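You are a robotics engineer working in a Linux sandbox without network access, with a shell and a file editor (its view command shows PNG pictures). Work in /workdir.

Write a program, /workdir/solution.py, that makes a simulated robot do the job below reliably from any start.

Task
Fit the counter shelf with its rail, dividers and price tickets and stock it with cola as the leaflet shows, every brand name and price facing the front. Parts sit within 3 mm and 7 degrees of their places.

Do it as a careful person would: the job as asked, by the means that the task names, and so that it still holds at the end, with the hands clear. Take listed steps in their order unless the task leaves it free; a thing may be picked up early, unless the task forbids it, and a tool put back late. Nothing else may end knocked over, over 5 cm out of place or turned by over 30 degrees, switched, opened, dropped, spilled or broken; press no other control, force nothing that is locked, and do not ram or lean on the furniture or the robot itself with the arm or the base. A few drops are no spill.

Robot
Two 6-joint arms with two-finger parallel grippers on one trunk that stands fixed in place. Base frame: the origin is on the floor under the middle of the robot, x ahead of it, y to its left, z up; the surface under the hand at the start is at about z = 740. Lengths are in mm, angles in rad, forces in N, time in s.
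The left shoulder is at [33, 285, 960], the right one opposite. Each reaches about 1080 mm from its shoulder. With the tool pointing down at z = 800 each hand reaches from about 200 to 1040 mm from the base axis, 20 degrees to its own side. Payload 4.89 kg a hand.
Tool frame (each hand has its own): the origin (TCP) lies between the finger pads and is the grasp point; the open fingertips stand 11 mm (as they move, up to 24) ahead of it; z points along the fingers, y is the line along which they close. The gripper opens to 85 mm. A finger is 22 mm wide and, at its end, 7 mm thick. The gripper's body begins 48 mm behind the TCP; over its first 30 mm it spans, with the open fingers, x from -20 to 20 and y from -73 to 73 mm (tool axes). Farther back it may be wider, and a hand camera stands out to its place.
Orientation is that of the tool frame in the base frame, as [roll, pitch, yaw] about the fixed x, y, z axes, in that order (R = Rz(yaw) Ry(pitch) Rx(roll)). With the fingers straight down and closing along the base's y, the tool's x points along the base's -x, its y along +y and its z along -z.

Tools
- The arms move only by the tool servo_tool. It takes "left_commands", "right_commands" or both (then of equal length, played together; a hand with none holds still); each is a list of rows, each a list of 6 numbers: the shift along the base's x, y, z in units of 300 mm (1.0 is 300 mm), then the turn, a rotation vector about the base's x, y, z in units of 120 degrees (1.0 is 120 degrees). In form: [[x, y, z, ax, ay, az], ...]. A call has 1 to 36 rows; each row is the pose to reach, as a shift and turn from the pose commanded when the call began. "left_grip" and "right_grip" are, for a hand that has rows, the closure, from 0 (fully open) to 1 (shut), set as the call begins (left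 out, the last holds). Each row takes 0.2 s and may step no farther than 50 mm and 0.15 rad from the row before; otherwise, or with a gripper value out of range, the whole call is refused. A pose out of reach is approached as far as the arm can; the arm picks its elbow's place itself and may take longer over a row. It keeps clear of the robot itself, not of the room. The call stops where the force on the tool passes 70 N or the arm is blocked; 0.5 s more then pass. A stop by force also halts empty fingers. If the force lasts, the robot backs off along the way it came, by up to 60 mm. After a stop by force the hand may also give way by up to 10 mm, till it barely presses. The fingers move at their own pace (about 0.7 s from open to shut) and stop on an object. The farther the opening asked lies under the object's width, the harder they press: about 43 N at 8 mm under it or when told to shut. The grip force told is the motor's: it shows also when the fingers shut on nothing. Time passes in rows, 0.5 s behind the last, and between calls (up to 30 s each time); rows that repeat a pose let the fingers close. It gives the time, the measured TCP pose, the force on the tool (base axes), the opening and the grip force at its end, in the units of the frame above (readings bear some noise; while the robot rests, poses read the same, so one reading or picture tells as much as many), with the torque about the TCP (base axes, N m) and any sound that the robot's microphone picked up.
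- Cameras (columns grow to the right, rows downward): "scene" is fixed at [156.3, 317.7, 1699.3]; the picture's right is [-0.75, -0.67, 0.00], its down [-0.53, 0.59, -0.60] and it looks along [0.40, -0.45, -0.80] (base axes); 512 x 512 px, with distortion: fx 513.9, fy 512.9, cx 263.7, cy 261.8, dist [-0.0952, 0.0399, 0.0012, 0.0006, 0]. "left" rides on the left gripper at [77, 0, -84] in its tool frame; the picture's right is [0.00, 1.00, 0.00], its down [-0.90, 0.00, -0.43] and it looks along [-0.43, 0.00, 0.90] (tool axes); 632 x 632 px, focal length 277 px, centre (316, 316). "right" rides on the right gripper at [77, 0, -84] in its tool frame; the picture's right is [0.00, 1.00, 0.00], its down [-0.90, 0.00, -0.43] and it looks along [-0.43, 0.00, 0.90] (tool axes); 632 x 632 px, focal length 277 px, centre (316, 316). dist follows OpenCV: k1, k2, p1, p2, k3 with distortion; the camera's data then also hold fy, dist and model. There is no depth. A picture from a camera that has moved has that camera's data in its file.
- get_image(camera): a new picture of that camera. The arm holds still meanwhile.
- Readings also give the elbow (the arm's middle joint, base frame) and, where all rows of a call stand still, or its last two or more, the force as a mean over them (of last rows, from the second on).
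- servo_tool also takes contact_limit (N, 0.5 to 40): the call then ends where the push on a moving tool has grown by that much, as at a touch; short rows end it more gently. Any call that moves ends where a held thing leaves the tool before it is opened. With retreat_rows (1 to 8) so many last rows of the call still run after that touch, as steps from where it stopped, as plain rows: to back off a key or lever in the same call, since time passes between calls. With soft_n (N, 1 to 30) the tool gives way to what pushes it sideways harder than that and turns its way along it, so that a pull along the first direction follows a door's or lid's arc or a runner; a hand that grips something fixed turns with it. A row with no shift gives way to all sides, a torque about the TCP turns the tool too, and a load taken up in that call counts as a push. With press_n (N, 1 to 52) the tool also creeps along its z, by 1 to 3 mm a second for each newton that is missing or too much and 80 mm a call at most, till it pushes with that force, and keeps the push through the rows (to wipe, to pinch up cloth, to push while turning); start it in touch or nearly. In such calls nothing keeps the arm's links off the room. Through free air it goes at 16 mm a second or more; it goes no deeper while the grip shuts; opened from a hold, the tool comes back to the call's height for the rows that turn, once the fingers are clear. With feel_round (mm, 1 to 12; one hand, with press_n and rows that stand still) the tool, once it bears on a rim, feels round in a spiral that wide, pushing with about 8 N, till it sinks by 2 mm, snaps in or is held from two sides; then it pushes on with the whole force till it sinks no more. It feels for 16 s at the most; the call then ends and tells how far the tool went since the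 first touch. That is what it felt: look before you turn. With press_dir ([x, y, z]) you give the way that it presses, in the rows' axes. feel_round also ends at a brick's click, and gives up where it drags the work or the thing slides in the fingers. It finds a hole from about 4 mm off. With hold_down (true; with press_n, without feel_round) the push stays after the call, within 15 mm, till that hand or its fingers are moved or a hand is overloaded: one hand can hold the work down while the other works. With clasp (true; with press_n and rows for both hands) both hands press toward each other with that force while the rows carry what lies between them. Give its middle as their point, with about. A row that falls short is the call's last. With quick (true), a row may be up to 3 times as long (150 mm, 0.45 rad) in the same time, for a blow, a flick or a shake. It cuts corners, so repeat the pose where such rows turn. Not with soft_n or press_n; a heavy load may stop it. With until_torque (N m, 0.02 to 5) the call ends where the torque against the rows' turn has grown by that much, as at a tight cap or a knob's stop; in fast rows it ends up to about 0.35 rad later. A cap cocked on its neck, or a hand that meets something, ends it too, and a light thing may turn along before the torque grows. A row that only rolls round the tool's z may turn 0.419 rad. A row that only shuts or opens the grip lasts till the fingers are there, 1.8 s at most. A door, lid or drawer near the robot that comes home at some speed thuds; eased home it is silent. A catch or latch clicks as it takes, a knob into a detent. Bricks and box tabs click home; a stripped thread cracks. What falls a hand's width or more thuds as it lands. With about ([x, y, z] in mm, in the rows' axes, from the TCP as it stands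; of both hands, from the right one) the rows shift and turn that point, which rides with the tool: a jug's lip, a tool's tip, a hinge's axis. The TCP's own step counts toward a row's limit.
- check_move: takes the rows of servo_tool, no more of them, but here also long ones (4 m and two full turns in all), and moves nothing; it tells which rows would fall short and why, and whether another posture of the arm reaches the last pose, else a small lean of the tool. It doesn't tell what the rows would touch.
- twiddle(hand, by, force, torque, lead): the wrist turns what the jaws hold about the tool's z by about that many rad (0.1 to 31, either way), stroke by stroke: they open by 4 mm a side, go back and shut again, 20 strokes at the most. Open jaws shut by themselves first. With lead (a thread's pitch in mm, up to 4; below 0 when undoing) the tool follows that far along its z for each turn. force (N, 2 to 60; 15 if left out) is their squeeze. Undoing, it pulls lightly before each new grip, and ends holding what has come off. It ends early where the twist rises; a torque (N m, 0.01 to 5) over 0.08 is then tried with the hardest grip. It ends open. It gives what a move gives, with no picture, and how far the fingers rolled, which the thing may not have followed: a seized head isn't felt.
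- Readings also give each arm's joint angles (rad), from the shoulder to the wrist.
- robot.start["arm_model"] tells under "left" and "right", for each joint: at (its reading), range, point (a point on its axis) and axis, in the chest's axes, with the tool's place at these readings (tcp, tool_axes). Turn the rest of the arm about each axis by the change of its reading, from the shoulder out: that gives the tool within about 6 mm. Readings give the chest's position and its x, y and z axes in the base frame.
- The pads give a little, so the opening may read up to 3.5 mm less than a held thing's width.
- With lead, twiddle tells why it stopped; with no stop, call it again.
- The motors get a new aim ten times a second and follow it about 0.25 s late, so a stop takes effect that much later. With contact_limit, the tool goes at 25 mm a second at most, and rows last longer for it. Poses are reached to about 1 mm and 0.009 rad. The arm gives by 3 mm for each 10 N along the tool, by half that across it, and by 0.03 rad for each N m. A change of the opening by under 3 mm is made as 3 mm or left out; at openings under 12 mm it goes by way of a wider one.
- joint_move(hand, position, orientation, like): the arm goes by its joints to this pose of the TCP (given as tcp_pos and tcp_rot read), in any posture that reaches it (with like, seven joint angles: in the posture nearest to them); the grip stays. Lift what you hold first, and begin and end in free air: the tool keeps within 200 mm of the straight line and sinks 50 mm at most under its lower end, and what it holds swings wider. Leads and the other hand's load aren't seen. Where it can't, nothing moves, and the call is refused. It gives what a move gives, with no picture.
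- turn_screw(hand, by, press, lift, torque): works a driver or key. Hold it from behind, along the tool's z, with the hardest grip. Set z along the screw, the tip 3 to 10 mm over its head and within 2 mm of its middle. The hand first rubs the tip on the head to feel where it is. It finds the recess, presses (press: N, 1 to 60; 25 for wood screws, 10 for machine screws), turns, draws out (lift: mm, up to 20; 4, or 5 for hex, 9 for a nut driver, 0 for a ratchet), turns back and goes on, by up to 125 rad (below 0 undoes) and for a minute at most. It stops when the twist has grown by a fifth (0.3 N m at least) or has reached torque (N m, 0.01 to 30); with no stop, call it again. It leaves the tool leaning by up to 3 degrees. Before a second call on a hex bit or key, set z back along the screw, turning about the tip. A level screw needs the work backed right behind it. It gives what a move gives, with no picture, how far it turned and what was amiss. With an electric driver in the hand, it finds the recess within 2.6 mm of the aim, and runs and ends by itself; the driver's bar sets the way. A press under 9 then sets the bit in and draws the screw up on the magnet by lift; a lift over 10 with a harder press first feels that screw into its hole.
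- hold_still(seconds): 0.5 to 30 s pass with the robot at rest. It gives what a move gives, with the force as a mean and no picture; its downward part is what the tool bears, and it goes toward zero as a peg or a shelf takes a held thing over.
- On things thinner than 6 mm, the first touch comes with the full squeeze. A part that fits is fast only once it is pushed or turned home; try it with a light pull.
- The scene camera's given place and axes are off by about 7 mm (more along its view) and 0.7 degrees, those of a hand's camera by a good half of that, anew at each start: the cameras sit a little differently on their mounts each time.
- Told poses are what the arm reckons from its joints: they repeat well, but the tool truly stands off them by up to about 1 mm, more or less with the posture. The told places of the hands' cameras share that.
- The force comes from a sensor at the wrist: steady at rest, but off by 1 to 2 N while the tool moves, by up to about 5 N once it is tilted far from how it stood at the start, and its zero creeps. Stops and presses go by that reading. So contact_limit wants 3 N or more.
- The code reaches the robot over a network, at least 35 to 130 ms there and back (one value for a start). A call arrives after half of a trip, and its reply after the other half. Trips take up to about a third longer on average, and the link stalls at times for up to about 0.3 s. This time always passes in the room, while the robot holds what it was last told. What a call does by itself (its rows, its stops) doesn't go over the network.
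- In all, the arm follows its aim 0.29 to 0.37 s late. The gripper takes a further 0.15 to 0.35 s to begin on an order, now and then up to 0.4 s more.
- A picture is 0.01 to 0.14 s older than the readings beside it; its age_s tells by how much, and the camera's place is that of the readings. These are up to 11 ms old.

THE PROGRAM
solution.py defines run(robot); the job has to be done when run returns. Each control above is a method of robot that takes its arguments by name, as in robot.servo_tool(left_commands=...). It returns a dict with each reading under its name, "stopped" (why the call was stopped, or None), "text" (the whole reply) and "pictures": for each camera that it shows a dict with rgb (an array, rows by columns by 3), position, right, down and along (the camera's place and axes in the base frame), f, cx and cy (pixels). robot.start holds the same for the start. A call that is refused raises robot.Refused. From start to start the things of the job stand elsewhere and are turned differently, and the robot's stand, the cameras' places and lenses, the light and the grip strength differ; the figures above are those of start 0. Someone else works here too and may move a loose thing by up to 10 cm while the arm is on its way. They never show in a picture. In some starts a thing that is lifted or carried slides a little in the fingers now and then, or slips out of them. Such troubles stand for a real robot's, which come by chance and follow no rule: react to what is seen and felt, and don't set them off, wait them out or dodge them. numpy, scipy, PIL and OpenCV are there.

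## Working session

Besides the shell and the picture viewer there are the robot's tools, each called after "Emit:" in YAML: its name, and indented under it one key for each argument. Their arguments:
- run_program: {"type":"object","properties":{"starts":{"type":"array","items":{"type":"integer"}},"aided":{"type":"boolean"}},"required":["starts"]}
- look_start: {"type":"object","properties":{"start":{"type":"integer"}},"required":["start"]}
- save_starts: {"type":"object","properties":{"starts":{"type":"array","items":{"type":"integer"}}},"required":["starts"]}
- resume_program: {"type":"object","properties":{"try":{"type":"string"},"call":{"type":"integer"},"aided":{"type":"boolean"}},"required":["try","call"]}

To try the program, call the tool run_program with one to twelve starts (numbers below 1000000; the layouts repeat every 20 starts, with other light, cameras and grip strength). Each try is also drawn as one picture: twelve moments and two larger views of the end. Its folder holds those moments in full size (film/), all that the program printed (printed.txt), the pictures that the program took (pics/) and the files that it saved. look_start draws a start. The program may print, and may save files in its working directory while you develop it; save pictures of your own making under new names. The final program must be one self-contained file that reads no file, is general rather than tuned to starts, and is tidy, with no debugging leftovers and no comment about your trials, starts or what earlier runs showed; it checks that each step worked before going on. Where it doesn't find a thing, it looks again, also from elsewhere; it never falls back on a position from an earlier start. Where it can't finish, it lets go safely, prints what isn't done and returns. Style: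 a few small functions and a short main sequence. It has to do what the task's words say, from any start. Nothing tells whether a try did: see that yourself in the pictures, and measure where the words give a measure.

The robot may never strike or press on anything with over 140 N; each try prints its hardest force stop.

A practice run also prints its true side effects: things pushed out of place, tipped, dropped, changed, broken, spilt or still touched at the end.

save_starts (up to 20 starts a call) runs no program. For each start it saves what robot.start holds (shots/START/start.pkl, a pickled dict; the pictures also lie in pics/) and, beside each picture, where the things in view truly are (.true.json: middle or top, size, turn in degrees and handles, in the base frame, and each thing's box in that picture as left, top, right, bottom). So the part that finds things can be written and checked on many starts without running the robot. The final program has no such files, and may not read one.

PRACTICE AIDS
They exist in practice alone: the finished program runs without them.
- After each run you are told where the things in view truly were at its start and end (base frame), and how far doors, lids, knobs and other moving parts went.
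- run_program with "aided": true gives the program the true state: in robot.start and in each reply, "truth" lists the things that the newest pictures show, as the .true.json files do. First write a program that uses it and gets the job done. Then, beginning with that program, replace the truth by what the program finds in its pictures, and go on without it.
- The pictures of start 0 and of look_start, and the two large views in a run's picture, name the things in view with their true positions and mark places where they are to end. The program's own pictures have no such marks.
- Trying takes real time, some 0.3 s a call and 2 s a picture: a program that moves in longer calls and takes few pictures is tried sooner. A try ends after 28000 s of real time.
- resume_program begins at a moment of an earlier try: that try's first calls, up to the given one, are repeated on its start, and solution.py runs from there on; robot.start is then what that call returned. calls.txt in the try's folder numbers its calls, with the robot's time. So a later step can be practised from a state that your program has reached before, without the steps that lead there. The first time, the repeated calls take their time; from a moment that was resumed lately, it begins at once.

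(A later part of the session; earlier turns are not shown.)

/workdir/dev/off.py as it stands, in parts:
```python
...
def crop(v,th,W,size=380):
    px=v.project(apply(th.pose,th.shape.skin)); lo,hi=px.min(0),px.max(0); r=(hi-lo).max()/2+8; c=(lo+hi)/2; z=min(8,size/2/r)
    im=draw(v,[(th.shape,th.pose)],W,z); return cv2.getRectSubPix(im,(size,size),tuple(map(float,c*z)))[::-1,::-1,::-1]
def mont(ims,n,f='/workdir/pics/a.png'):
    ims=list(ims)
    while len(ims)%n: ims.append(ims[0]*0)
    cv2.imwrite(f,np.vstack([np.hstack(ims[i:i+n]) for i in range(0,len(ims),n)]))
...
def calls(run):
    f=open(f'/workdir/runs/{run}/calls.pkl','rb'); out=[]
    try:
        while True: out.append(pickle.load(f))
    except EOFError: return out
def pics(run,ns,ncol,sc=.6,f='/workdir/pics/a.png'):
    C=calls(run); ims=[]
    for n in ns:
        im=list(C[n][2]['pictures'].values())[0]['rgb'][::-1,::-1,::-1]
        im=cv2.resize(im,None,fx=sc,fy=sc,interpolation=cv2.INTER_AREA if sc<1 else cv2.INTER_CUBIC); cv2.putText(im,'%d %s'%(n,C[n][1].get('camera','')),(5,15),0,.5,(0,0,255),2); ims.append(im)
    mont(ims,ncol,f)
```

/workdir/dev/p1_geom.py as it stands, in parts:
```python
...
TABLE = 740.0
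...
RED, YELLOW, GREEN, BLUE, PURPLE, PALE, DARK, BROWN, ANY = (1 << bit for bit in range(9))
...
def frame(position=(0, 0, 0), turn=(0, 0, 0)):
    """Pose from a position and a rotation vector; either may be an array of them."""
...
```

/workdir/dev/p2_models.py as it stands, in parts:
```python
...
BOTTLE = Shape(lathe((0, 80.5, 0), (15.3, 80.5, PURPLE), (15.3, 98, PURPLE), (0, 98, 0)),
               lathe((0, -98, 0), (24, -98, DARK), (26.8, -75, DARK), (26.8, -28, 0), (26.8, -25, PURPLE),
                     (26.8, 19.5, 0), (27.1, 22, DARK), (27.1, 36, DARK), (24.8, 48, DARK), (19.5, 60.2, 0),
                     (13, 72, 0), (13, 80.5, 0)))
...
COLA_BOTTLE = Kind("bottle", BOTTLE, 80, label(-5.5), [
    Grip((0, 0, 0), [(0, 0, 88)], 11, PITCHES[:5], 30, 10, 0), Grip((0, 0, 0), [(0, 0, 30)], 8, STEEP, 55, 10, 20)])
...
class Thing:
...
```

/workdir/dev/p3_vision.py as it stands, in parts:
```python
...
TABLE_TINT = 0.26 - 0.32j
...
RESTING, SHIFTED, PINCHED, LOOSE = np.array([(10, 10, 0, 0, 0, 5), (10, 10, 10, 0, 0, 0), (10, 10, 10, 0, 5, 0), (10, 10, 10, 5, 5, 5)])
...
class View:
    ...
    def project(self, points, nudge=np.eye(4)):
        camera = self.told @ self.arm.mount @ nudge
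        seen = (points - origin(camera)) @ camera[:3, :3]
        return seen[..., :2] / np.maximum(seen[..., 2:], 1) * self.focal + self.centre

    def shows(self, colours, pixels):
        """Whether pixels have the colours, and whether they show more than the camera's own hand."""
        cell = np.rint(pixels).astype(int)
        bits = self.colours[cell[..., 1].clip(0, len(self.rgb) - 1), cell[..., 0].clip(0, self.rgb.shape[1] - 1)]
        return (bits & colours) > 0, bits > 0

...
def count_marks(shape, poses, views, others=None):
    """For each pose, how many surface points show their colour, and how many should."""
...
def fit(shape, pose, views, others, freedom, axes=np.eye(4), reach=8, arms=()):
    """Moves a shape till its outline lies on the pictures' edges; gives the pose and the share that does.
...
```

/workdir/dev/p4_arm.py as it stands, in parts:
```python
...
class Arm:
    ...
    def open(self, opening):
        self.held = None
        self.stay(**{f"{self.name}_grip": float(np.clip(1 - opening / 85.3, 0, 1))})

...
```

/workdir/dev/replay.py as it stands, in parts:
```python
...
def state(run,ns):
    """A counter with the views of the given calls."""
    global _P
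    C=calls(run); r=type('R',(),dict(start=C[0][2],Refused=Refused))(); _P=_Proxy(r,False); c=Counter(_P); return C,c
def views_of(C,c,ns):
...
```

```bash
cd /workdir && sed -n 78,118p runs/014_start5/log.txt | cut -c1-230; cat runs/014_start5/printed.txt | head; sed -n 296,315p runs/014_start5/calls.txt | cut -c1-200
```

```text
[217 428s 545s] PLAN divider [357.3  96.6 778. ] r[ 0.   0.  92.6] ('left', 'tilts 0 0', 4.0, '[526.1  28.5 800. ] r[  -0.   -0. -177.]')
[226 451s 563s]   taken [357.1  96.9 778. ] r[ 0.   0.  92.6] 0.86 4.1 ERR [-0.9 -0.1  0. ] yaw -0.4 tilt 0.0/0
[233 465s 585s]   measure divider True [514.5  27.6 859.8] r[   0.3   -0.3 -177. ] [0.4, 0.36]  2 ERR [-0.5 -0.4  1.8] yaw 0.0 tilt 0.3/0
[233 465s 585s]   shelf [509.9 -58.8 740. ] r[0.  0.  3.2] 0.68 ERR [-1.1  0.2  0. ] yaw 0.2 tilt 0.0/0
[235 468s 588s]   line_up [-0.7  0.4 -0.2] [ 0.1  0.2 -0.4] -> [0.1 0.2 0.5] [-0.1 -0.3  0.1] 1
[249 491s 615s]   shelf [510.1 -58.7 740. ] r[0. 0. 3.] 0.71 ERR [-0.9  0.3  0. ] yaw 0.0 tilt 0.0/0
[249 491s 615s]   measure divider True [526.8  27.9 800. ] r[  -0.   -0. -177.] [0.61, 0.62, 0.59, 0.59]  2 ERR [-0.2 -0.1  0. ] yaw -0.0 tilt 0.0/0
[249 491s 615s] PUT divider  [0.31]
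[249 491s 619s] PLAN divider [365.5 -86.7 778. ] r[ 0.   0.  92.5] ('right', 'tilts 0 0', 4.0, '[530.5 -57.6 800. ] r[0. 0. 3.]')
[258 515s 637s]   taken [366.7 -86.8 778. ] r[ 0.   0.  92.6] 0.86 4.1 ERR [0.7 0.2 0. ] yaw 0.6 tilt 0.0/0
[266 531s 662s]   measure divider True [516.8 -57.8 857.8] r[0.1 0.2 3.1] [0.39, 0.35]  2 ERR [-1.2 -0.8 -0.2] yaw 0.1 tilt 0.2/0
[266 531s 662s]   shelf [510.2 -58.8 740. ] r[0.  0.  2.9] 0.59 ERR [-0.8  0.2  0. ] yaw -0.1 tilt 0.0/0
[269 535s 666s]   line_up [ 0.9 -0.3 -0.4] [-0.2 -0.2 -0.2] -> [ 0.5  0.3 -0. ] [0.1 0.2 0.4] 2
[283 558s 692s]   shelf [510.6 -58.6 740. ] r[0. 0. 3.] 0.65 ERR [-0.4  0.4  0. ] yaw 0.0 tilt 0.0/0
[283 558s 692s]   measure divider True [531.9 -62.6 798.9] r[-10.    0.    2.8] [0.66, 0.68, 0.55, 0.56]  2 ERR [-0.1 -4.6 -1.1] yaw -0.2 tilt 10.0/0
[283 558s 692s] PUT divider  [1.76]
[283 558s 692s] EXAMINE divider
[297 584s 714s]   measure divider True [533.6 -61.9 798.9] r[-10.   -0.    2.8] [0.5, 0.34, 0.51, 0.31]  3 ERR [ 1.6 -3.9 -1.1] yaw -0.2 tilt 10.0/0
[297 584s 715s] PLAN divider [533.6 -61.9 798.9] r[-10.   -0.    2.8] ('right', 'tilts 10 0', 4.0, '[531.  -57.5 800. ] r[0. 0. 3.]')
[306 605s 731s]   taken [532.1 -63.  798.9] r[-10.    0.    2.7] 0.78 7.6 ERR [ 0.1 -6.  -1.1] yaw -0.3 tilt 10.0/2
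[312 612s 743s]   measure divider True [517.8 -57.9 860.5] r[0.  0.2 2.7] [0.44, 0.41]  2 ERR [-1.2 -0.9  0.5] yaw -0.3 tilt 0.2/1
[312 612s 743s] TROUBLE the shelf has moved support 0.38
[317 624s 757s] SURVEY
[337 661s 807s]   measure bottle True [714.5 -70.6 838. ] r[  -0.    -0.  -155.1] [0.5, 0.52, 0.49, 0.49] lead 20 7 ERR [-1.5  0.4  0. ] yaw -0.1 tilt 0.0/0
[337 661s 808s]   measure bottle True [409.2 343.6 838. ] r[  0.    0.  131.4] [0.39, 0.43, 0.39, 0.41] lead 14 7 ERR [-1.8 -0.4  0. ] yaw -1.6 tilt 0.0/0
[337 661s 809s]   measure bottle True [514.9 278.8 838. ] r[  -0.    -0.  -163.1] [0.49, 0.5, 0.49, 0.49] lead 24 7 ERR [-1.1 -0.2  0. ] yaw -2.1 tilt 0.0/0
[337 661s 809s]   measure bottle True [709.1  42.6 838. ] r[ 0.   0.  44.6] [0.44, 0.43, 0.43, 0.44] lead 50 7 ERR [-0.9 -0.4  0. ] yaw -1.4 tilt 0.0/0
[337 661s 810s]   measure can True [ 679.8 -519.3  807. ] r[  0.    0.  175.8] [0.66, 0.66, 0.58, 0.59] lead 2 7 ERR [-1.2  1.7  0. ] yaw -1.2 tilt 0.0/0
[337 661s 811s]   measure can True [ 596.7 -313.6  807. ] r[  0.    0.  178.1] [0.71, 0.71, 0.7, 0.71] lead 18 7 ERR [-1.3 -0.6  0. ] yaw 0.1 tilt 0.0/0
[337 661s 811s]   measure can True [ 475.4 -425.7  807. ] r[ 0.   0.  63.4] [0.57, 0.56, 0.53, 0.53] lead 10 7 ERR [-0.6  0.3  0. ] yaw -1.6 tilt 0.0/0
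[337 661s 812s]   measure can True [ 329.1 -248.1  807. ] r[  0.    0.  -38.7] [0.56, 0.59, 0.54, 0.58] lead 40 7 ERR [-0.9 -0.1  0. ] yaw 0.3 tilt 0.0/0
[337 661s 812s]   measure rail True [465.1 -69.8 792.5] r[0. 0. 2.] [0.66, 0.67, 0.65, 0.65]  7 ERR [-0.9  0.2  0.5] yaw 0.0 tilt 0.0/0
[337 661s 813s]   measure divider True [526.2  17.6 800. ] r[  -0.    -0.  -178.1] [0.61, 0.63, 0.62, 0.63]  7 ERR [-0.8 -0.4  0. ] yaw -0.1 tilt 0.0/0
[337 661s 813s]   measure divider True [320.7 103.  778. ] r[ 0.   0.  92.6] [0.38, 0.38, 0.38, 0.39]  7 ERR [-1.3 -0.   0. ] yaw -0.4 tilt 0.0/0
[337 661s 814s]   measure yellow ticket True [ 331.5 -136.   773. ] r[0. 0. 2.] [0.5, 0.5, 0.55, 0.56] lead 14 7 ERR [-0.5  0.   0. ] yaw -0.0 tilt 0.0/0
[337 661s 814s]   measure green ticket True [327.4 -41.7 773. ] r[0.  0.  2.4] [0.78, 0.78, 0.79, 0.79] lead 16 7 ERR [-0.6 -0.7  0. ] yaw 0.4 tilt 0.0/0
[337 661s 814s] SURVEYED [[260.0, -750.0], [960.0, 640.0]] [509.8 -69.2 740. ] r[0. 0. 2.]  ['[ 0.4 -3.5 -3.2] r[0.1 0.  0.1]', '[-2.4  1.1  7.3] r[ 0.3  0.1 -0.2]'] 14 things [0.3, 0.35, 9.0, 9.0, 9.0, 9.0, 9.0, 9.0, 9.0, 9.0, 9.
[337 661s 814s] PLAN divider [ 468.7 -450.1 1110.7] r[ 0.1 -0.  -0. ] ('right', 'tilts 0 0', 4.0, '[530.2 -68.5 800. ] r[0. 0. 2.]')
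[343 680s 838s]   measure divider True [518.8 -68.6 858.5] r[ 0.1 -0.1  1.8] [0.43, 0.38]  2 ERR [-1.2 -0.6 -0.5] yaw -0.2 tilt 0.1/1
[343 680s 838s]   shelf [510.5 -69.3 740. ] r[0. 0. 2.] 0.56 ERR [-0.5 -0.3  0. ] yaw -0.0 tilt 0.0/0
[346 683s 843s]   line_up [ 0.3 -0.6 -0.5] [-0.1 -0.   0.2] -> [0.4 0.4 0. ] [-0.1 -0.   0.2] 2
Looking again: the shelf has moved.
Looking again: the shelf has moved.
The shelf is fitted and stocked.
296 584.3 s servo_tool
297 584.4 s get_image
298 588.4 s servo_tool
299 589.8 s servo_tool
300 594.6 s servo_tool
301 595.8 s servo_tool
302 597.6 s servo_tool
303 597.7 s get_image
304 598.8 s servo_tool
305 602.6 s servo_tool
306 604.6 s servo_tool
307 605.9 s servo_tool
308 607.1 s servo_tool
309 610.8 s servo_tool
310 611.8 s servo_tool
311 611.9 s get_image
312 612.2 s get_image
313 613.4 s servo_tool
314 616.8 s servo_tool
315 618.2 s servo_tool
```

```bash
cd /workdir && cut -c1-200 runs/014_start0/log.txt | grep -v -E "line_up|  shelf " | head -70
```

```text
[4 8s 5s] SURVEY
[18 30s 29s]   fixture shelf [ 628.1 -144.6  740. ] r[0.  0.  0.1] 0.59
[43 80s 87s]   measure bottle True [554.8 101.5 838. ] r[ 0.   0.  96.9] [0.45, 0.45, 0.43, 0.43] lead 96 14 ERR [-0.2 -0.5  0. ] yaw -1.1 tilt 0.0/0
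[43 80s 127s]   measure can True [ 595.6 -453.1  807. ] r[  -0.    -0.  -106.9] [0.64, 0.63, 0.62, 0.62] lead 70 14 ERR [-0.4 -0.1  0. ] yaw -0.9 tilt 0.0/0
[43 80s 128s]   measure can True [ 446.1 -583.3  807. ] r[ 0.   0.  51.1] [0.47, 0.47, 0.47, 0.48] lead 11 14 ERR [-0.9  0.7  0. ] yaw 0.1 tilt 0.0/0
[43 80s 163s]   measure rail True [ 469.2 -160.9  770.5] r[ 0.   0.  -1.1] [0.63, 0.63, 0.64, 0.64]  14 ERR [0.2 0.1 0.5] yaw -0.1 tilt 0.0/0
[43 80s 169s]   measure divider True [434.8 -68.6 778. ] r[ 0.   0.  88.9] [0.32, 0.32, 0.33, 0.33]  14 ERR [-0.2 -0.6  0. ] yaw -0.1 tilt 0.0/0
[43 80s 170s]   measure divider True [399.1 -59.9 778. ] r[ 0.   0.  88.9] [0.29, 0.3, 0.29, 0.29]  14 ERR [ 0.1 -0.9  0. ] yaw -0.1 tilt 0.0/0
[43 80s 170s]   measure divider True [ 431.3 -251.7  778. ] r[ -0.   -0.  -91.2] [0.25, 0.24, 0.25, 0.25]  14 ERR [-0.7  0.3  0. ] yaw -0.2 tilt 0.0/0
[43 80s 175s]   measure yellow ticket True [ 394.3 -299.1  773. ] r[ 0.   0.  -1.5] [0.66, 0.69, 0.68, 0.68] lead 10 14 ERR [-0.7 -0.1  0. ] yaw -0.5 tilt 0.0/0
[43 80s 179s]   measure green ticket True [ 396.3 -204.3  773. ] r[ 0.   0.  -1.3] [0.57, 0.57, 0.56, 0.56] lead 17 14 ERR [ 0.3 -0.3  0. ] yaw -0.3 tilt 0.0/0
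[43 80s 184s]   fixture other [ 890.  -434.9  740. ] r[0.  0.  3.5] 0.54
[43 80s 184s] SURVEYED [[170.0, -780.0], [630.0, 500.0]] [ 627.  -149.9  740. ] r[ 0.  0. -0.]  ['[-8.2  5.1  0.6] r[0.2 0.2 0.1]', '[-2.  -1.6 -3.3] r[-0.1 -0.4 -0.1]'] 9 things [9.0, 9.0, 9.0, 9.0, 
[43 80s 184s] PLAN rail [ 469.2 -160.9  770.5] r[ 0.   0.  -1.1] ('right', 'tilts 0 0', 5.0, '[ 582.2 -149.9  792.5] r[ 0.  0. -0.]')
[50 125s 211s]   taken [ 469.5 -160.9  770.5] r[ 0.   0.  -0.7] 0.45 5.3 ERR [-0.5  0.1 -0.5] yaw 0.3 tilt 0.0/0
[55 132s 221s]   measure rail True [ 568.8 -150.8  848.6] r[ 0.   0.2 -0.2] [0.58, 0.56]  2 ERR [-1.2 -0.8  1.6] yaw -0.2 tilt 0.2/0
[69 157s 248s]   measure rail True [ 581.8 -150.4  792.5] r[ 0.  0. -0.] [0.72, 0.72, 0.72, 0.72]  2 ERR [-1.2 -0.4  0.5] yaw -0.0 tilt 0.0/0
[69 157s 248s] PUT rail  [0.09]
[69 157s 250s] PLAN divider [434.8 -68.6 778. ] r[ 0.   0.  88.9] ('right', 'tilts 0 0', 4.0, '[646.9 -64.2 800. ] r[ 0.  0. -0.]')
[77 173s 263s]   taken [434.5 -67.5 778. ] r[ 0.  0. 89.] 0.85 4.1 ERR [-1.5  0.5  0. ] yaw 0.0 tilt 0.0/0
[84 185s 283s]   measure divider True [636.8 -63.7 859.5] r[ 0.  -0.2  0.1] [0.24, 0.22]  2 ERR [-0.2  1.3  2.5] yaw 0.1 tilt 0.2/0
[100 210s 314s]   measure divider True [647.7 -63.5 800. ] r[0.  0.  0.1] [0.58, 0.59, 0.61, 0.59]  2 ERR [0.7 0.5 0. ] yaw 0.1 tilt 0.0/0
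[100 210s 314s] PUT divider  [0.09]
[100 210s 317s] PLAN divider [ 431.3 -251.7  778. ] r[ -0.   -0.  -91.2] ('right', 'tilts 0 0', 4.0, '[ 647.5 -149.3  800. ] r[  -0.   -0. -180.]')
[108 228s 333s]   taken [ 430.9 -251.4  778. ] r[ -0.  -0. -91.] 0.86 4.1 ERR [-1.1  0.6  0. ] yaw -0.0 tilt 0.0/0
[115 242s 357s]   measure divider True [ 636.4 -148.7  859.2] r[  0.2  -0.1 179.9] [0.22, 0.25]  2 ERR [0.4 0.3 2.2] yaw -0.1 tilt 0.1/0
[132 269s 389s]   measure divider True [ 648.1 -149.4  800. ] r[  -0.    -0.  -179.9] [0.54, 0.53, 0.51, 0.51]  2 ERR [0.1 0.6 0. ] yaw 0.1 tilt 0.0/0
[132 269s 389s] PUT divider  [0.18]
[132 269s 391s] PLAN divider [399.1 -59.9 778. ] r[ 0.   0.  88.9] ('right', 'tilts 0 0', 4.0, '[ 647.6 -235.7  800. ] r[0. 0. 0.]')
[140 287s 406s]   taken [398.3 -59.  778. ] r[ 0.  0. 89.] 0.85 4.1 ERR [-0.7  1.   0. ] yaw -0.0 tilt 0.0/0
[147 300s 428s]   measure divider True [ 636.1 -235.4  860. ] r[-0.2 -0.2 -0.1] [0.24, 0.24]  2 ERR [0.1 0.6 2. ] yaw -0.1 tilt 0.3/1
[163 326s 460s]   measure divider True [ 647.8 -235.3  800. ] r[ 0.   0.  -0.1] [0.61, 0.6, 0.51, 0.51]  2 ERR [-0.2  0.7  0. ] yaw -0.1 tilt 0.0/0
[163 326s 460s] PUT divider  [0.2]
[163 326s 460s] PLAN can [ 595.6 -453.1  807. ] r[  -0.    -0.  -106.9] ('right', 'tilts 0 0', 53.0, '[ 677.9 -192.8  837. ] r[0. 0. 0.]')
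[171 343s 474s]   taken [ 596.2 -452.9  807. ] r[  -0.    -0.  -106.9] 0.60 52.8 ERR [0.2 0.1 0. ] yaw -0.9 tilt 0.0/0
[177 354s 487s]   measure can True [ 664.7 -192.2  916.8] r[ 0.3 -0.1  3.9] [0.47, 0.49] lead 24 2 ERR [0.7 0.8 0.8] yaw 2.9 tilt 0.3/0
[187 374s 507s]   measure can True [ 676.6 -193.8  837. ] r[ 0.  0. -1.] [0.59, 0.61, 0.52, 0.52] lead 9 2 ERR [0.6 0.2 0. ] yaw 2.0 tilt 0.0/0
[187 374s 507s] PUT can  [0.53]
[187 374s 508s] PLAN can [ 446.1 -583.3  807. ] r[ 0.   0.  51.1] ('right', 'tilts 0 0', 53.0, '[ 677.7 -278.6  837. ] r[ 0.  0. -0.]')
[195 390s 521s]   taken [ 447.2 -582.3  807. ] r[ 0.   0.  51.1] 0.71 52.8 ERR [1.2 0.7 0. ] yaw 0.1 tilt 0.0/0
[201 402s 536s]   measure can True [ 665.  -277.7  916.5] r[ 0. -0. -1.] [0.48, 0.46] lead 30 2 ERR [0.  0.3 0.5] yaw -1.0 tilt 0.0/0
[211 422s 556s]   measure can True [ 678.9 -279.2  837. ] r[0. 0. 1.] [0.6, 0.57, 0.57, 0.57] lead 15 2 ERR [0.9 0.8 0. ] yaw -0.0 tilt 0.0/0
[211 422s 556s] PUT can  [0.36]
[211 422s 557s] PLAN bottle [554.8 101.5 838. ] r[ 0.   0.  96.9] ('right', 'tilts 0 0', 30.0, '[ 677.9 -106.8  868. ] r[ 0.  0. -0.]')
[220 438s 569s]   taken [553.8 102.2 838. ] r[ 0.   0.  96.9] 0.52 31.2 ERR [-1.2  0.2  0. ] yaw -1.1 tilt 0.0/0
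[225 448s 581s]   measure bottle True [ 667.  -106.4  947.6] r[ 0.2 -0.   1.1] [0.36, 0.35] lead 15 2 ERR [-1.  -0.4 -0.4] yaw 0.1 tilt 0.2/0
[235 467s 600s]   measure bottle True [ 678.2 -106.9  868. ] r[0. 0. 1.] [0.38, 0.37, 0.41, 0.41] lead 8 2 ERR [ 0.2  0.1 -0. ] yaw 0.0 tilt 0.0/0
[235 467s 600s] PUT bottle  [0.3]
[235 467s 600s] TROUBLE no bottle is where it can be gripped support 0.50
[240 478s 608s] SURVEY
[275 542s 665s]   measure bottle True [ 678.4 -107.3  868. ] r[ 0.  0. -0.] [0.33, 0.33, 0.34, 0.34] lead 81 12 ERR [ 0.4 -0.3 -0. ] yaw -1.0 tilt 0.0/0
[275 542s 666s]   measure can True [ 676.4 -194.6  837. ] r[ 0.  0. -3.] [0.6, 0.61, 0.59, 0.6] lead 64 12 ERR [ 0.4 -0.6 -0. ] yaw -0.0 tilt 0.0/0
[275 542s 667s]   measure can True [ 678.1 -280.   837. ] r[ 0.  0. -0.] [0.54, 0.55, 0.51, 0.53] lead 37 12 ERR [ 0.1  0.  -0. ] yaw -1.0 tilt 0.0/0
[275 542s 668s]   measure rail True [ 582.4 -149.7  792.5] r[ 0.  0. -0.] [0.79, 0.79, 0.76, 0.76]  12 ERR [-0.6  0.3  0.5] yaw -0.0 tilt 0.0/0
[275 542s 668s]   measure divider True [647.9 -64.3 800. ] r[0.  0.  0.1] [0.51, 0.5, 0.53, 0.53]  12 ERR [ 0.9 -0.3 -0. ] yaw 0.1 tilt 0.0/0
[275 542s 669s]   measure divider True [ 647.4 -235.6  800. ] r[0.  0.  0.3] [0.38, 0.19, 0.4, 0.4]  12 ERR [-0.6  0.4 -0. ] yaw 0.3 tilt 0.0/0
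[275 542s 669s]   measure divider True [ 648.1 -150.5  800. ] r[  0.    0.  179.8] [0.43, 0.43, 0.42, 0.42]  12 ERR [ 0.1 -0.5 -0. ] yaw -0.2 tilt 0.0/0
[275 542s 670s]   measure yellow ticket True [ 394.6 -298.8  773. ] r[ 0.   0.  -1.3] [0.65, 0.67, 0.65, 0.66] lead 11 12 ERR [-0.4  0.2  0. ] yaw -0.3 tilt 0.0/0
[275 542s 670s]   measure green ticket True [ 396.5 -204.5  773. ] r[ 0.   0.  -1.3] [0.62, 0.63, 0.63, 0.63] lead 18 12 ERR [-0.5 -0.5  0. ] yaw -0.3 tilt 0.0/0
[275 542s 676s]   measure bottle True [652.8 290.2 838. ] r[ 0.   0.  84.8] [0.48, 0.49, 0.48, 0.48] lead 24 12 ERR [-0.2 -0.8  0. ] yaw -0.2 tilt 0.0/0
[275 542s 700s] SURVEYED [[170.0, -780.0], [630.0, 500.0]] [ 627.  -150.1  740. ] r[ 0.  0. -0.]  ['[-8.2  5.1  0.6] r[0.2 0.2 0.1]', '[-2.  -1.6 -3.3] r[-0.1 -0.4 -0.1]'] 10 things [0.13, 0.16, 0.26,
[275 542s 700s] PLAN bottle [652.8 290.2 838. ] r[ 0.   0.  84.8] ('left', 'tilts 0 0', 30.0, '[677.6 -21.1 868. ] r[ 0.  0. -0.]')
[282 586s 728s]   taken [653.3 290.2 838. ] r[ 0.   0.  84.8] 0.55 31.2 ERR [ 0.3 -0.8  0. ] yaw -0.2 tilt 0.0/0
[288 597s 742s]   measure bottle False [664.9 -20.2 947.8] r[ 0.8  0.2 -0.1] [0.12, 0.13]  2 ERR [-0.1  0.8 -0.2] yaw -1.1 tilt 0.9/0
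[288 597s 742s] TROUBLE the bottle does not show in the hand support 0.27
[292 610s 755s] SURVEY
[310 642s 792s]   measure bottle True [ 678.1 -107.1  868. ] r[ 0.  0. -1.] [0.31, 0.32, 0.3, 0.3] lead 37 6 ERR [ 0.1 -0.1 -0. ] yaw -2.0 tilt 0.0/0
[310 642s 793s]   measure can True [ 676.1 -194.   837. ] r[ 0.  0. -3.] [0.56, 0.58, 0.54, 0.56] lead 38 6 ERR [ 0.1 -0.  -0. ] yaw -0.0 tilt 0.0/0
[310 642s 793s]   measure can True [ 677.7 -279.3  837. ] r[ 0.  0. -0.] [0.58, 0.59, 0.59, 0.57] lead 25 6 ERR [-0.3  0.7 -0. ] yaw -1.0 tilt 0.0/0
[310 642s 794s]   measure rail True [ 582.3 -149.8  792.5] r[ 0.  0. -0.] [0.81, 0.82, 0.76, 0.76]  6 ERR [-0.7  0.2  0.5] yaw -0.0 tilt 0.0/0
```

```bash
cd /workdir && cat > dev/t20.py <<'E'
exec(open("/workdir/dev/off.py").read())
C=calls(sys.argv[1]); ns=[i for i,x in enumerate(C) if x[0]=='get_image'][:6]
print(ns); pics(sys.argv[1],ns,3,.7)
E
python dev/t20.py 014_start0
```

```text
[6, 8, 10, 13, 15, 17]
```

View /workdir/pics/a.png

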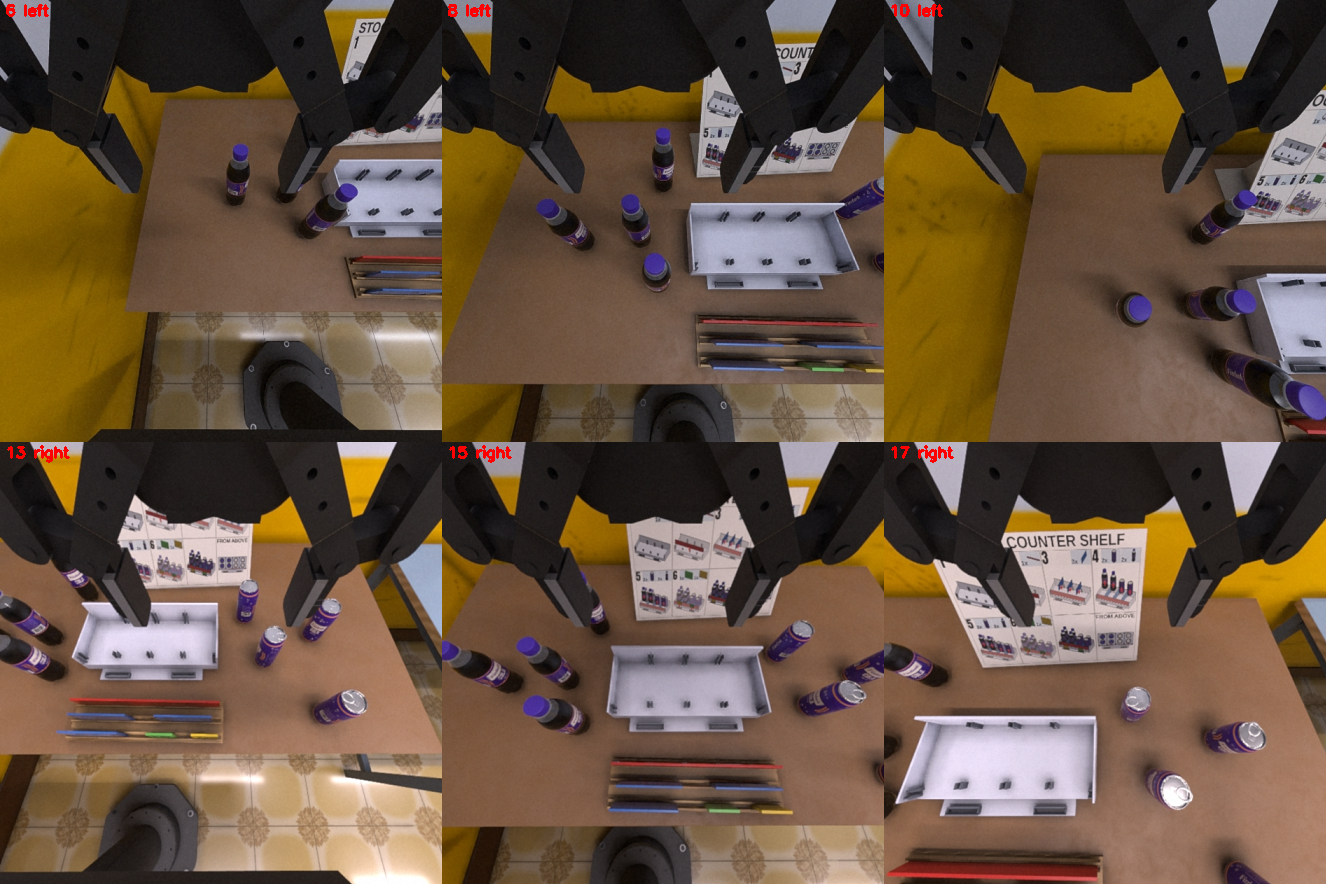

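```bash
cd /workdir && cut -c1-200 runs/014_start0/log.txt | grep -v -E "line_up|  shelf " | tail -n +70 | grep -v "measure.*True" | head; cat > dev/t21.py <<'E'
exec(open("/workdir/dev/replay.py").read().split("if __name__")[0])
C,c=state('014_start0',None)
c.arms[0].mount=frame([-8.2,5.1,.6],[.2,.2,.1]); c.arms[1].mount=frame([-2,-1.6,-3.3],[-.1,-.4,-.1])
V=views_of(C,c,[6,13,287,288])[2:]
th=Thing(BOTTLE,frame([664.9,-20.2,947.8]),COLA_BOTTLE)
ims=[]
for v in V:
    ims.append(cv2.resize(v.raw[::-1,::-1,::-1],(500,500)))
    ims.append(crop(v,th,[],500))
    pal=np.zeros(v.colours.shape+(3,),np.uint8)
    for col,bgr in((ANY,(90,90,90)),(BROWN,(40,90,140)),(PALE,(255,255,255)),(DARK,(0,0,0)),(PURPLE,(200,0,150)),(RED,(0,0,255)),(BLUE,(255,100,0)),(YELLOW,(0,255,255)),(GREEN,(0,255,0))): pal[(v.colours&col)>0]=bgr
    ims.append(cv2.resize(pal[::-1,::-1],(500,500)))
    print(count_marks(BOTTLE,th.pose,[v],[]), fit(BOTTLE,th.pose,[v],[],0*RESTING)[1])
mont(ims,3)
E
python dev/t21.py
```

```text
[310 642s 810s] SURVEYED [[170.0, -780.0], [630.0, 500.0]] [ 626.9 -149.7  740. ] r[ 0.  0. -0.]  ['[-8.2  5.1  0.6] r[0.2 0.2 0.1]', '[-2.  -1.6 -3.3] r[-0.1 -0.4 -0.1]'] 10 things [0.07, 0.2, 0.19, 
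[310 642s 811s] PLAN bottle [ 468.5  451.1 1028.7] r[ 0.6  0.1 -0. ] ('left', 'tilts 0 0', 30.0, '[677.4 -20.7 868. ] r[ 0.  0. -0.]')
[311 663s 829s]   stopped: stopped in row 4 (left hand): the held thing left the tool; the commanded pose is now the measured one
[311 663s 829s] TROUBLE the bottle slipped out support 0.51
[311 663s 829s] Traceback (most recent call last):
  File "solution.py", line 1348, in run
    try: _run(_P)
         ~~~~^^^^
  File "solution.py", line 1271, in run
    advance(counter, counter.open_places()[0])
(np.int64(29), np.int64(88)) 0.14678899082568808
(np.int64(43), np.int64(46)) 0.0779816513761468
```

View /workdir/pics/a.png

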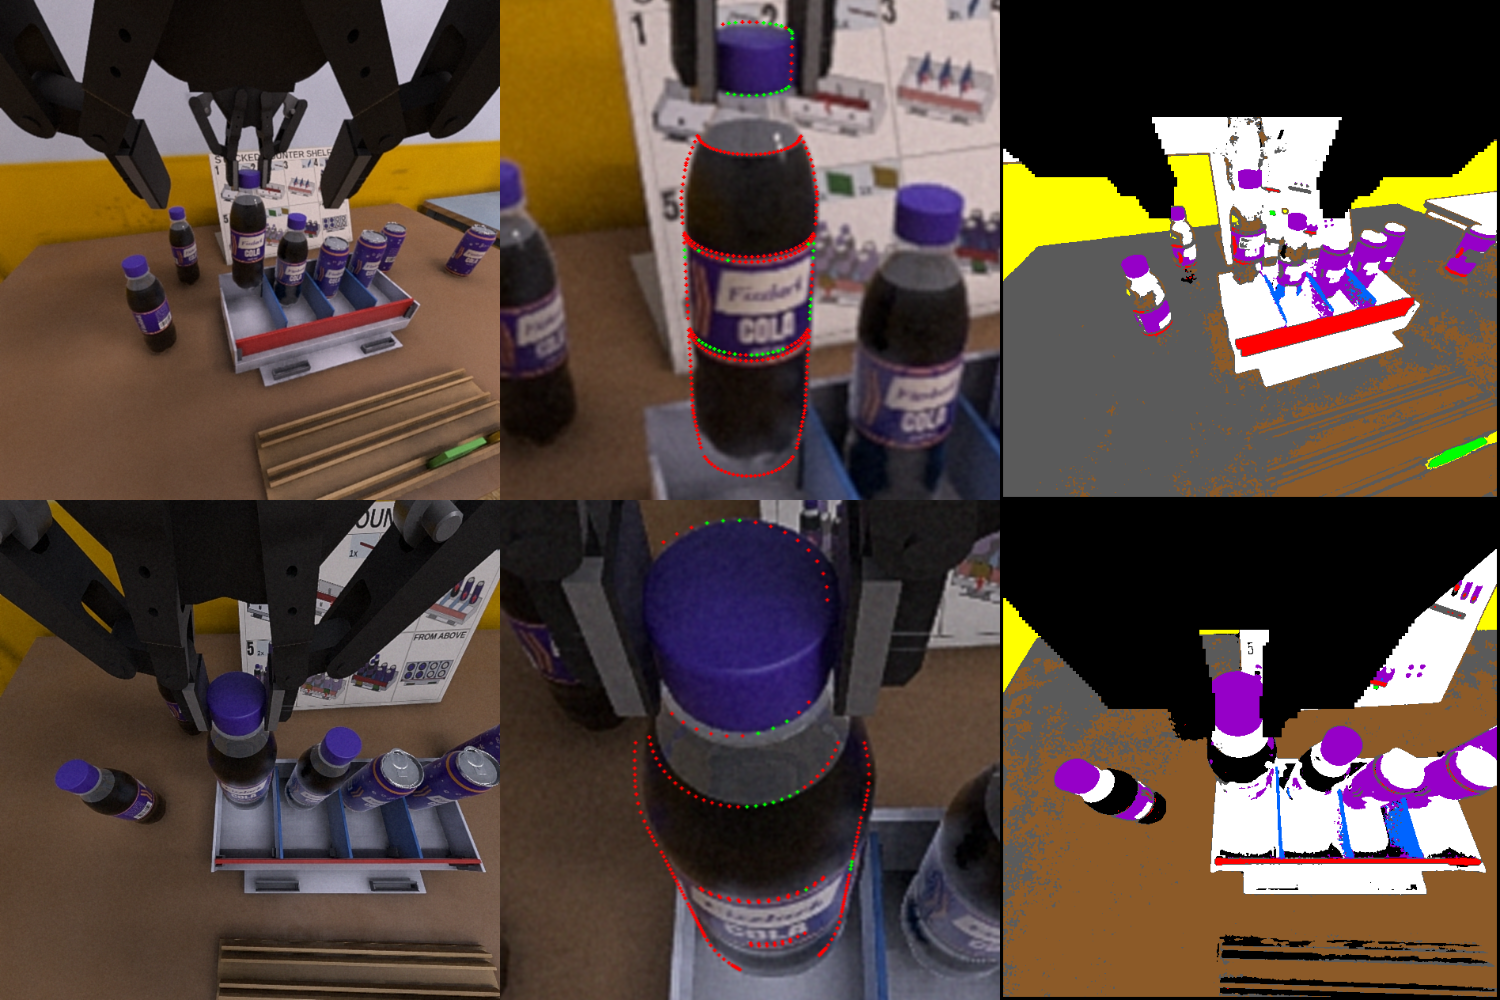

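```bash
cd /workdir && cat > dev/t22.py <<'E'
exec(open("/workdir/dev/replay.py").read().split("if __name__")[0])
for run in ['012_start1','013_start4','014_start0','014_start3','014_start5','014_start7']:
    C,c=state(run,None); ns=[i for i,x in enumerate(C) if x[0]=='get_image'][:50]
    V=views_of(C,c,ns); sh=[t for t in C[0][2]['truth'] if 'counter' in t['name']][0]['centre']
    for arm in c.arms:
        out=[]
        for v in V:
            if v.arm is not arm: continue
            g=np.stack(np.meshgrid(np.arange(-260,480,8)+sh[0],np.arange(-690,690,8)+sh[1],TABLE),-1).reshape(-1,3)
            px=v.project(g); ok=v.shows(ANY,px)[0]; px=px[ok].round().astype(int)
            log=np.log(v.rgb[px[:,1],px[:,0]]+8); t=log[:,0]-log[:,1]+1j*(log[:,2]-log[:,1])
            out.append((np.median(t.real),np.median(t.imag),np.median(log.mean(-1))))
        out=np.array(out); print(run,arm.name,len(out),'old cast+T',np.round(arm.cast+TABLE_TINT,2),'first',out[0].round(2),'med',np.median(out,0).round(2),'min',out.min(0).round(2),'max',out.max(0).round(2))
E
python dev/t22.py
```

```text
012_start1 left 9 old cast+T (0.17-0.23j) first [ 0.21 -0.24  4.62] med [ 0.18 -0.1   4.69] min [-0.03 -0.24  4.55] max [0.21 0.06 4.72]
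012_start1 right 16 old cast+T (0.17-0.23j) first [ 0.21 -0.23  4.72] med [ 0.2 -0.2  4.7] min [ 0.18 -0.23  4.49] max [ 0.22 -0.02  4.8 ]
013_start4 left 28 old cast+T (0.13-0.18j) first [ 0.18 -0.16  4.64] med [0.14 0.02 4.76] min [-0.06 -0.17  4.49] max [0.18 0.11 4.93]
013_start4 right 22 old cast+T (0.1-0.2j) first [ 0.18 -0.2   4.62] med [ 0.16 -0.1   4.52] min [ 0.   -0.2   4.38] max [0.18 0.06 4.65]
014_start0 left 22 old cast+T (0.18-0.19j) first [ 0.25 -0.23  4.43] med [ 0.23 -0.15  4.48] min [ 0.14 -0.23  4.35] max [0.25 0.01 4.65]
014_start0 right 28 old cast+T (0.18-0.19j) first [ 0.29 -0.21  4.77] med [ 0.26 -0.02  4.62] min [ 0.05 -0.26  4.42] max [0.31 0.09 4.8 ]
014_start3 left 24 old cast+T (0.11-0.21j) first [ 0.18 -0.22  4.52] med [ 0.16 -0.19  4.61] min [ 0.02 -0.23  4.47] max [0.18 0.02 4.72]
014_start3 right 26 old cast+T (0.11-0.23j) first [ 0.18 -0.22  4.75] med [ 0.15 -0.06  4.69] min [-0.06 -0.22  4.48] max [0.18 0.11 4.8 ]
014_start5 left 26 old cast+T (0.16-0.19j) first [ 0.18 -0.2   4.59] med [ 0.16 -0.07  4.63] min [ 0.06 -0.2   4.55] max [0.18 0.03 4.77]
014_start5 right 24 old cast+T (0.18-0.19j) first [ 0.2  -0.19  4.66] med [0.01 0.11 4.6 ] min [-0.03 -0.19  4.5 ] max [0.21 0.13 4.74]
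014_start7 left 24 old cast+T (0.18-0.2j) first [ 0.23 -0.21  4.69] med [ 0.18 -0.01  4.76] min [ 0.05 -0.21  4.46] max [0.23 0.03 4.87]
014_start7 right 26 old cast+T (0.16-0.22j) first [ 0.21 -0.22  4.8 ] med [ 0.18 -0.03  4.75] min [-0.02 -0.22  4.47] max [0.22 0.06 4.89]
```

```bash
cd /workdir && cat > dev/t22.py <<'E'
exec(open("/workdir/dev/replay.py").read().split("if __name__")[0])
def med(v,g):
    px=v.project(g); ok=v.shows(ANY,px)[0]; px=px[ok].round().astype(int)
    log=np.log(v.rgb[px[:,1],px[:,0]]+8); return log[:,0]-log[:,1]+1j*(log[:,2]-log[:,1]),log.mean(-1)
m=lambda t: np.median(t.real)+1j*np.median(t.imag)
for run in ['012_start1','013_start4','014_start0','014_start3','014_start5','014_start7']:
    C,c=state(run,None); ns=[i for i,x in enumerate(C) if x[0]=='get_image'][:50]
    V=views_of(C,c,ns); sh=[t for t in C[0][2]['truth'] if 'counter' in t['name']][0]['centre']
    for arm in c.arms:
        vs=[v for v in V if v.arm is arm]
        g=np.stack(np.meshgrid(np.arange(-260,480,8)+sh[0],np.arange(-690,690,8)+sh[1],TABLE),-1).reshape(-1,3)
        g0=np.stack(np.meshgrid(np.arange(480,900,8),np.arange(-500,500,8),TABLE),-1).reshape(-1,3)
        t0,l0=med(vs[0],g0); T=m(t0)
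        gs=np.stack(np.meshgrid(np.arange(-20,70,3)+sh[0],np.arange(-160,160,3)+sh[1],TABLE+30),-1).reshape(-1,3)
        ts,ls=med(vs[1],gs); L=[]
        for v in vs:
            t,l=med(v,g); k=abs(t-T)<.08; L.append((np.median(l[k]) if k.sum()>100 else np.nan))
        print(run,arm.name,'table',np.round(T,2),round(float(np.median(l0)),2),'shelf-table',np.round(m(ts)-T,2),round(float(np.median(ls)-np.median(l0)),2),'levels',np.nanpercentile(L,[0,20,50,80,100]).round(2))
E
python dev/t22.py
```

```text
012_start1 left table (0.21-0.2j) 4.64 shelf-table (-0.25+0.26j) 0.77 levels [4.34 4.57 4.64 4.66 4.67]
012_start1 right table (0.2-0.09j) 4.71 shelf-table (-0.23+0.15j) 0.75 levels [4.26 4.41 4.53 4.6  4.65]
013_start4 left table (0.17-0.15j) 4.67 shelf-table (-0.24+0.24j) 0.82 levels [4.41 4.64 4.74 4.77 4.85]
013_start4 right table (0.17-0.18j) 4.63 shelf-table (-0.25+0.32j) 0.61 levels [4.4  4.46 4.51 4.57 4.63]
014_start0 left table (0.25-0.21j) 4.44 shelf-table (-0.26+0.33j) 0.76 levels [4.37 4.44 4.56 4.6  4.68]
014_start0 right table (0.29-0.16j) 4.69 shelf-table (-0.24+0.26j) 0.5 levels [4.28 4.55 4.61 4.68 4.73]
014_start3 left table (0.17-0.21j) 4.61 shelf-table (-0.25+0.33j) 0.8 levels [4.38 4.54 4.59 4.64 4.74]
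014_start3 right table (0.18-0.21j) 4.74 shelf-table (-0.26+0.33j) 0.51 levels [4.43 4.6  4.66 4.72 4.75]
014_start5 left table (0.18-0.2j) 4.59 shelf-table (-0.25+0.3j) 0.86 levels [4.49 4.58 4.63 4.66 4.69]
014_start5 right table (0.2-0.17j) 4.63 shelf-table (-0.24+0.27j) 0.75 levels [4.46 4.49 4.54 4.61 4.69]
014_start7 left table (0.22-0.2j) 4.74 shelf-table (-0.25+0.22j) 0.81 levels [4.55 4.71 4.76 4.81 4.87]
014_start7 right table (0.21-0.2j) 4.8 shelf-table (-0.24+0.28j) 0.64 levels [4.47 4.67 4.73 4.79 4.84]
```

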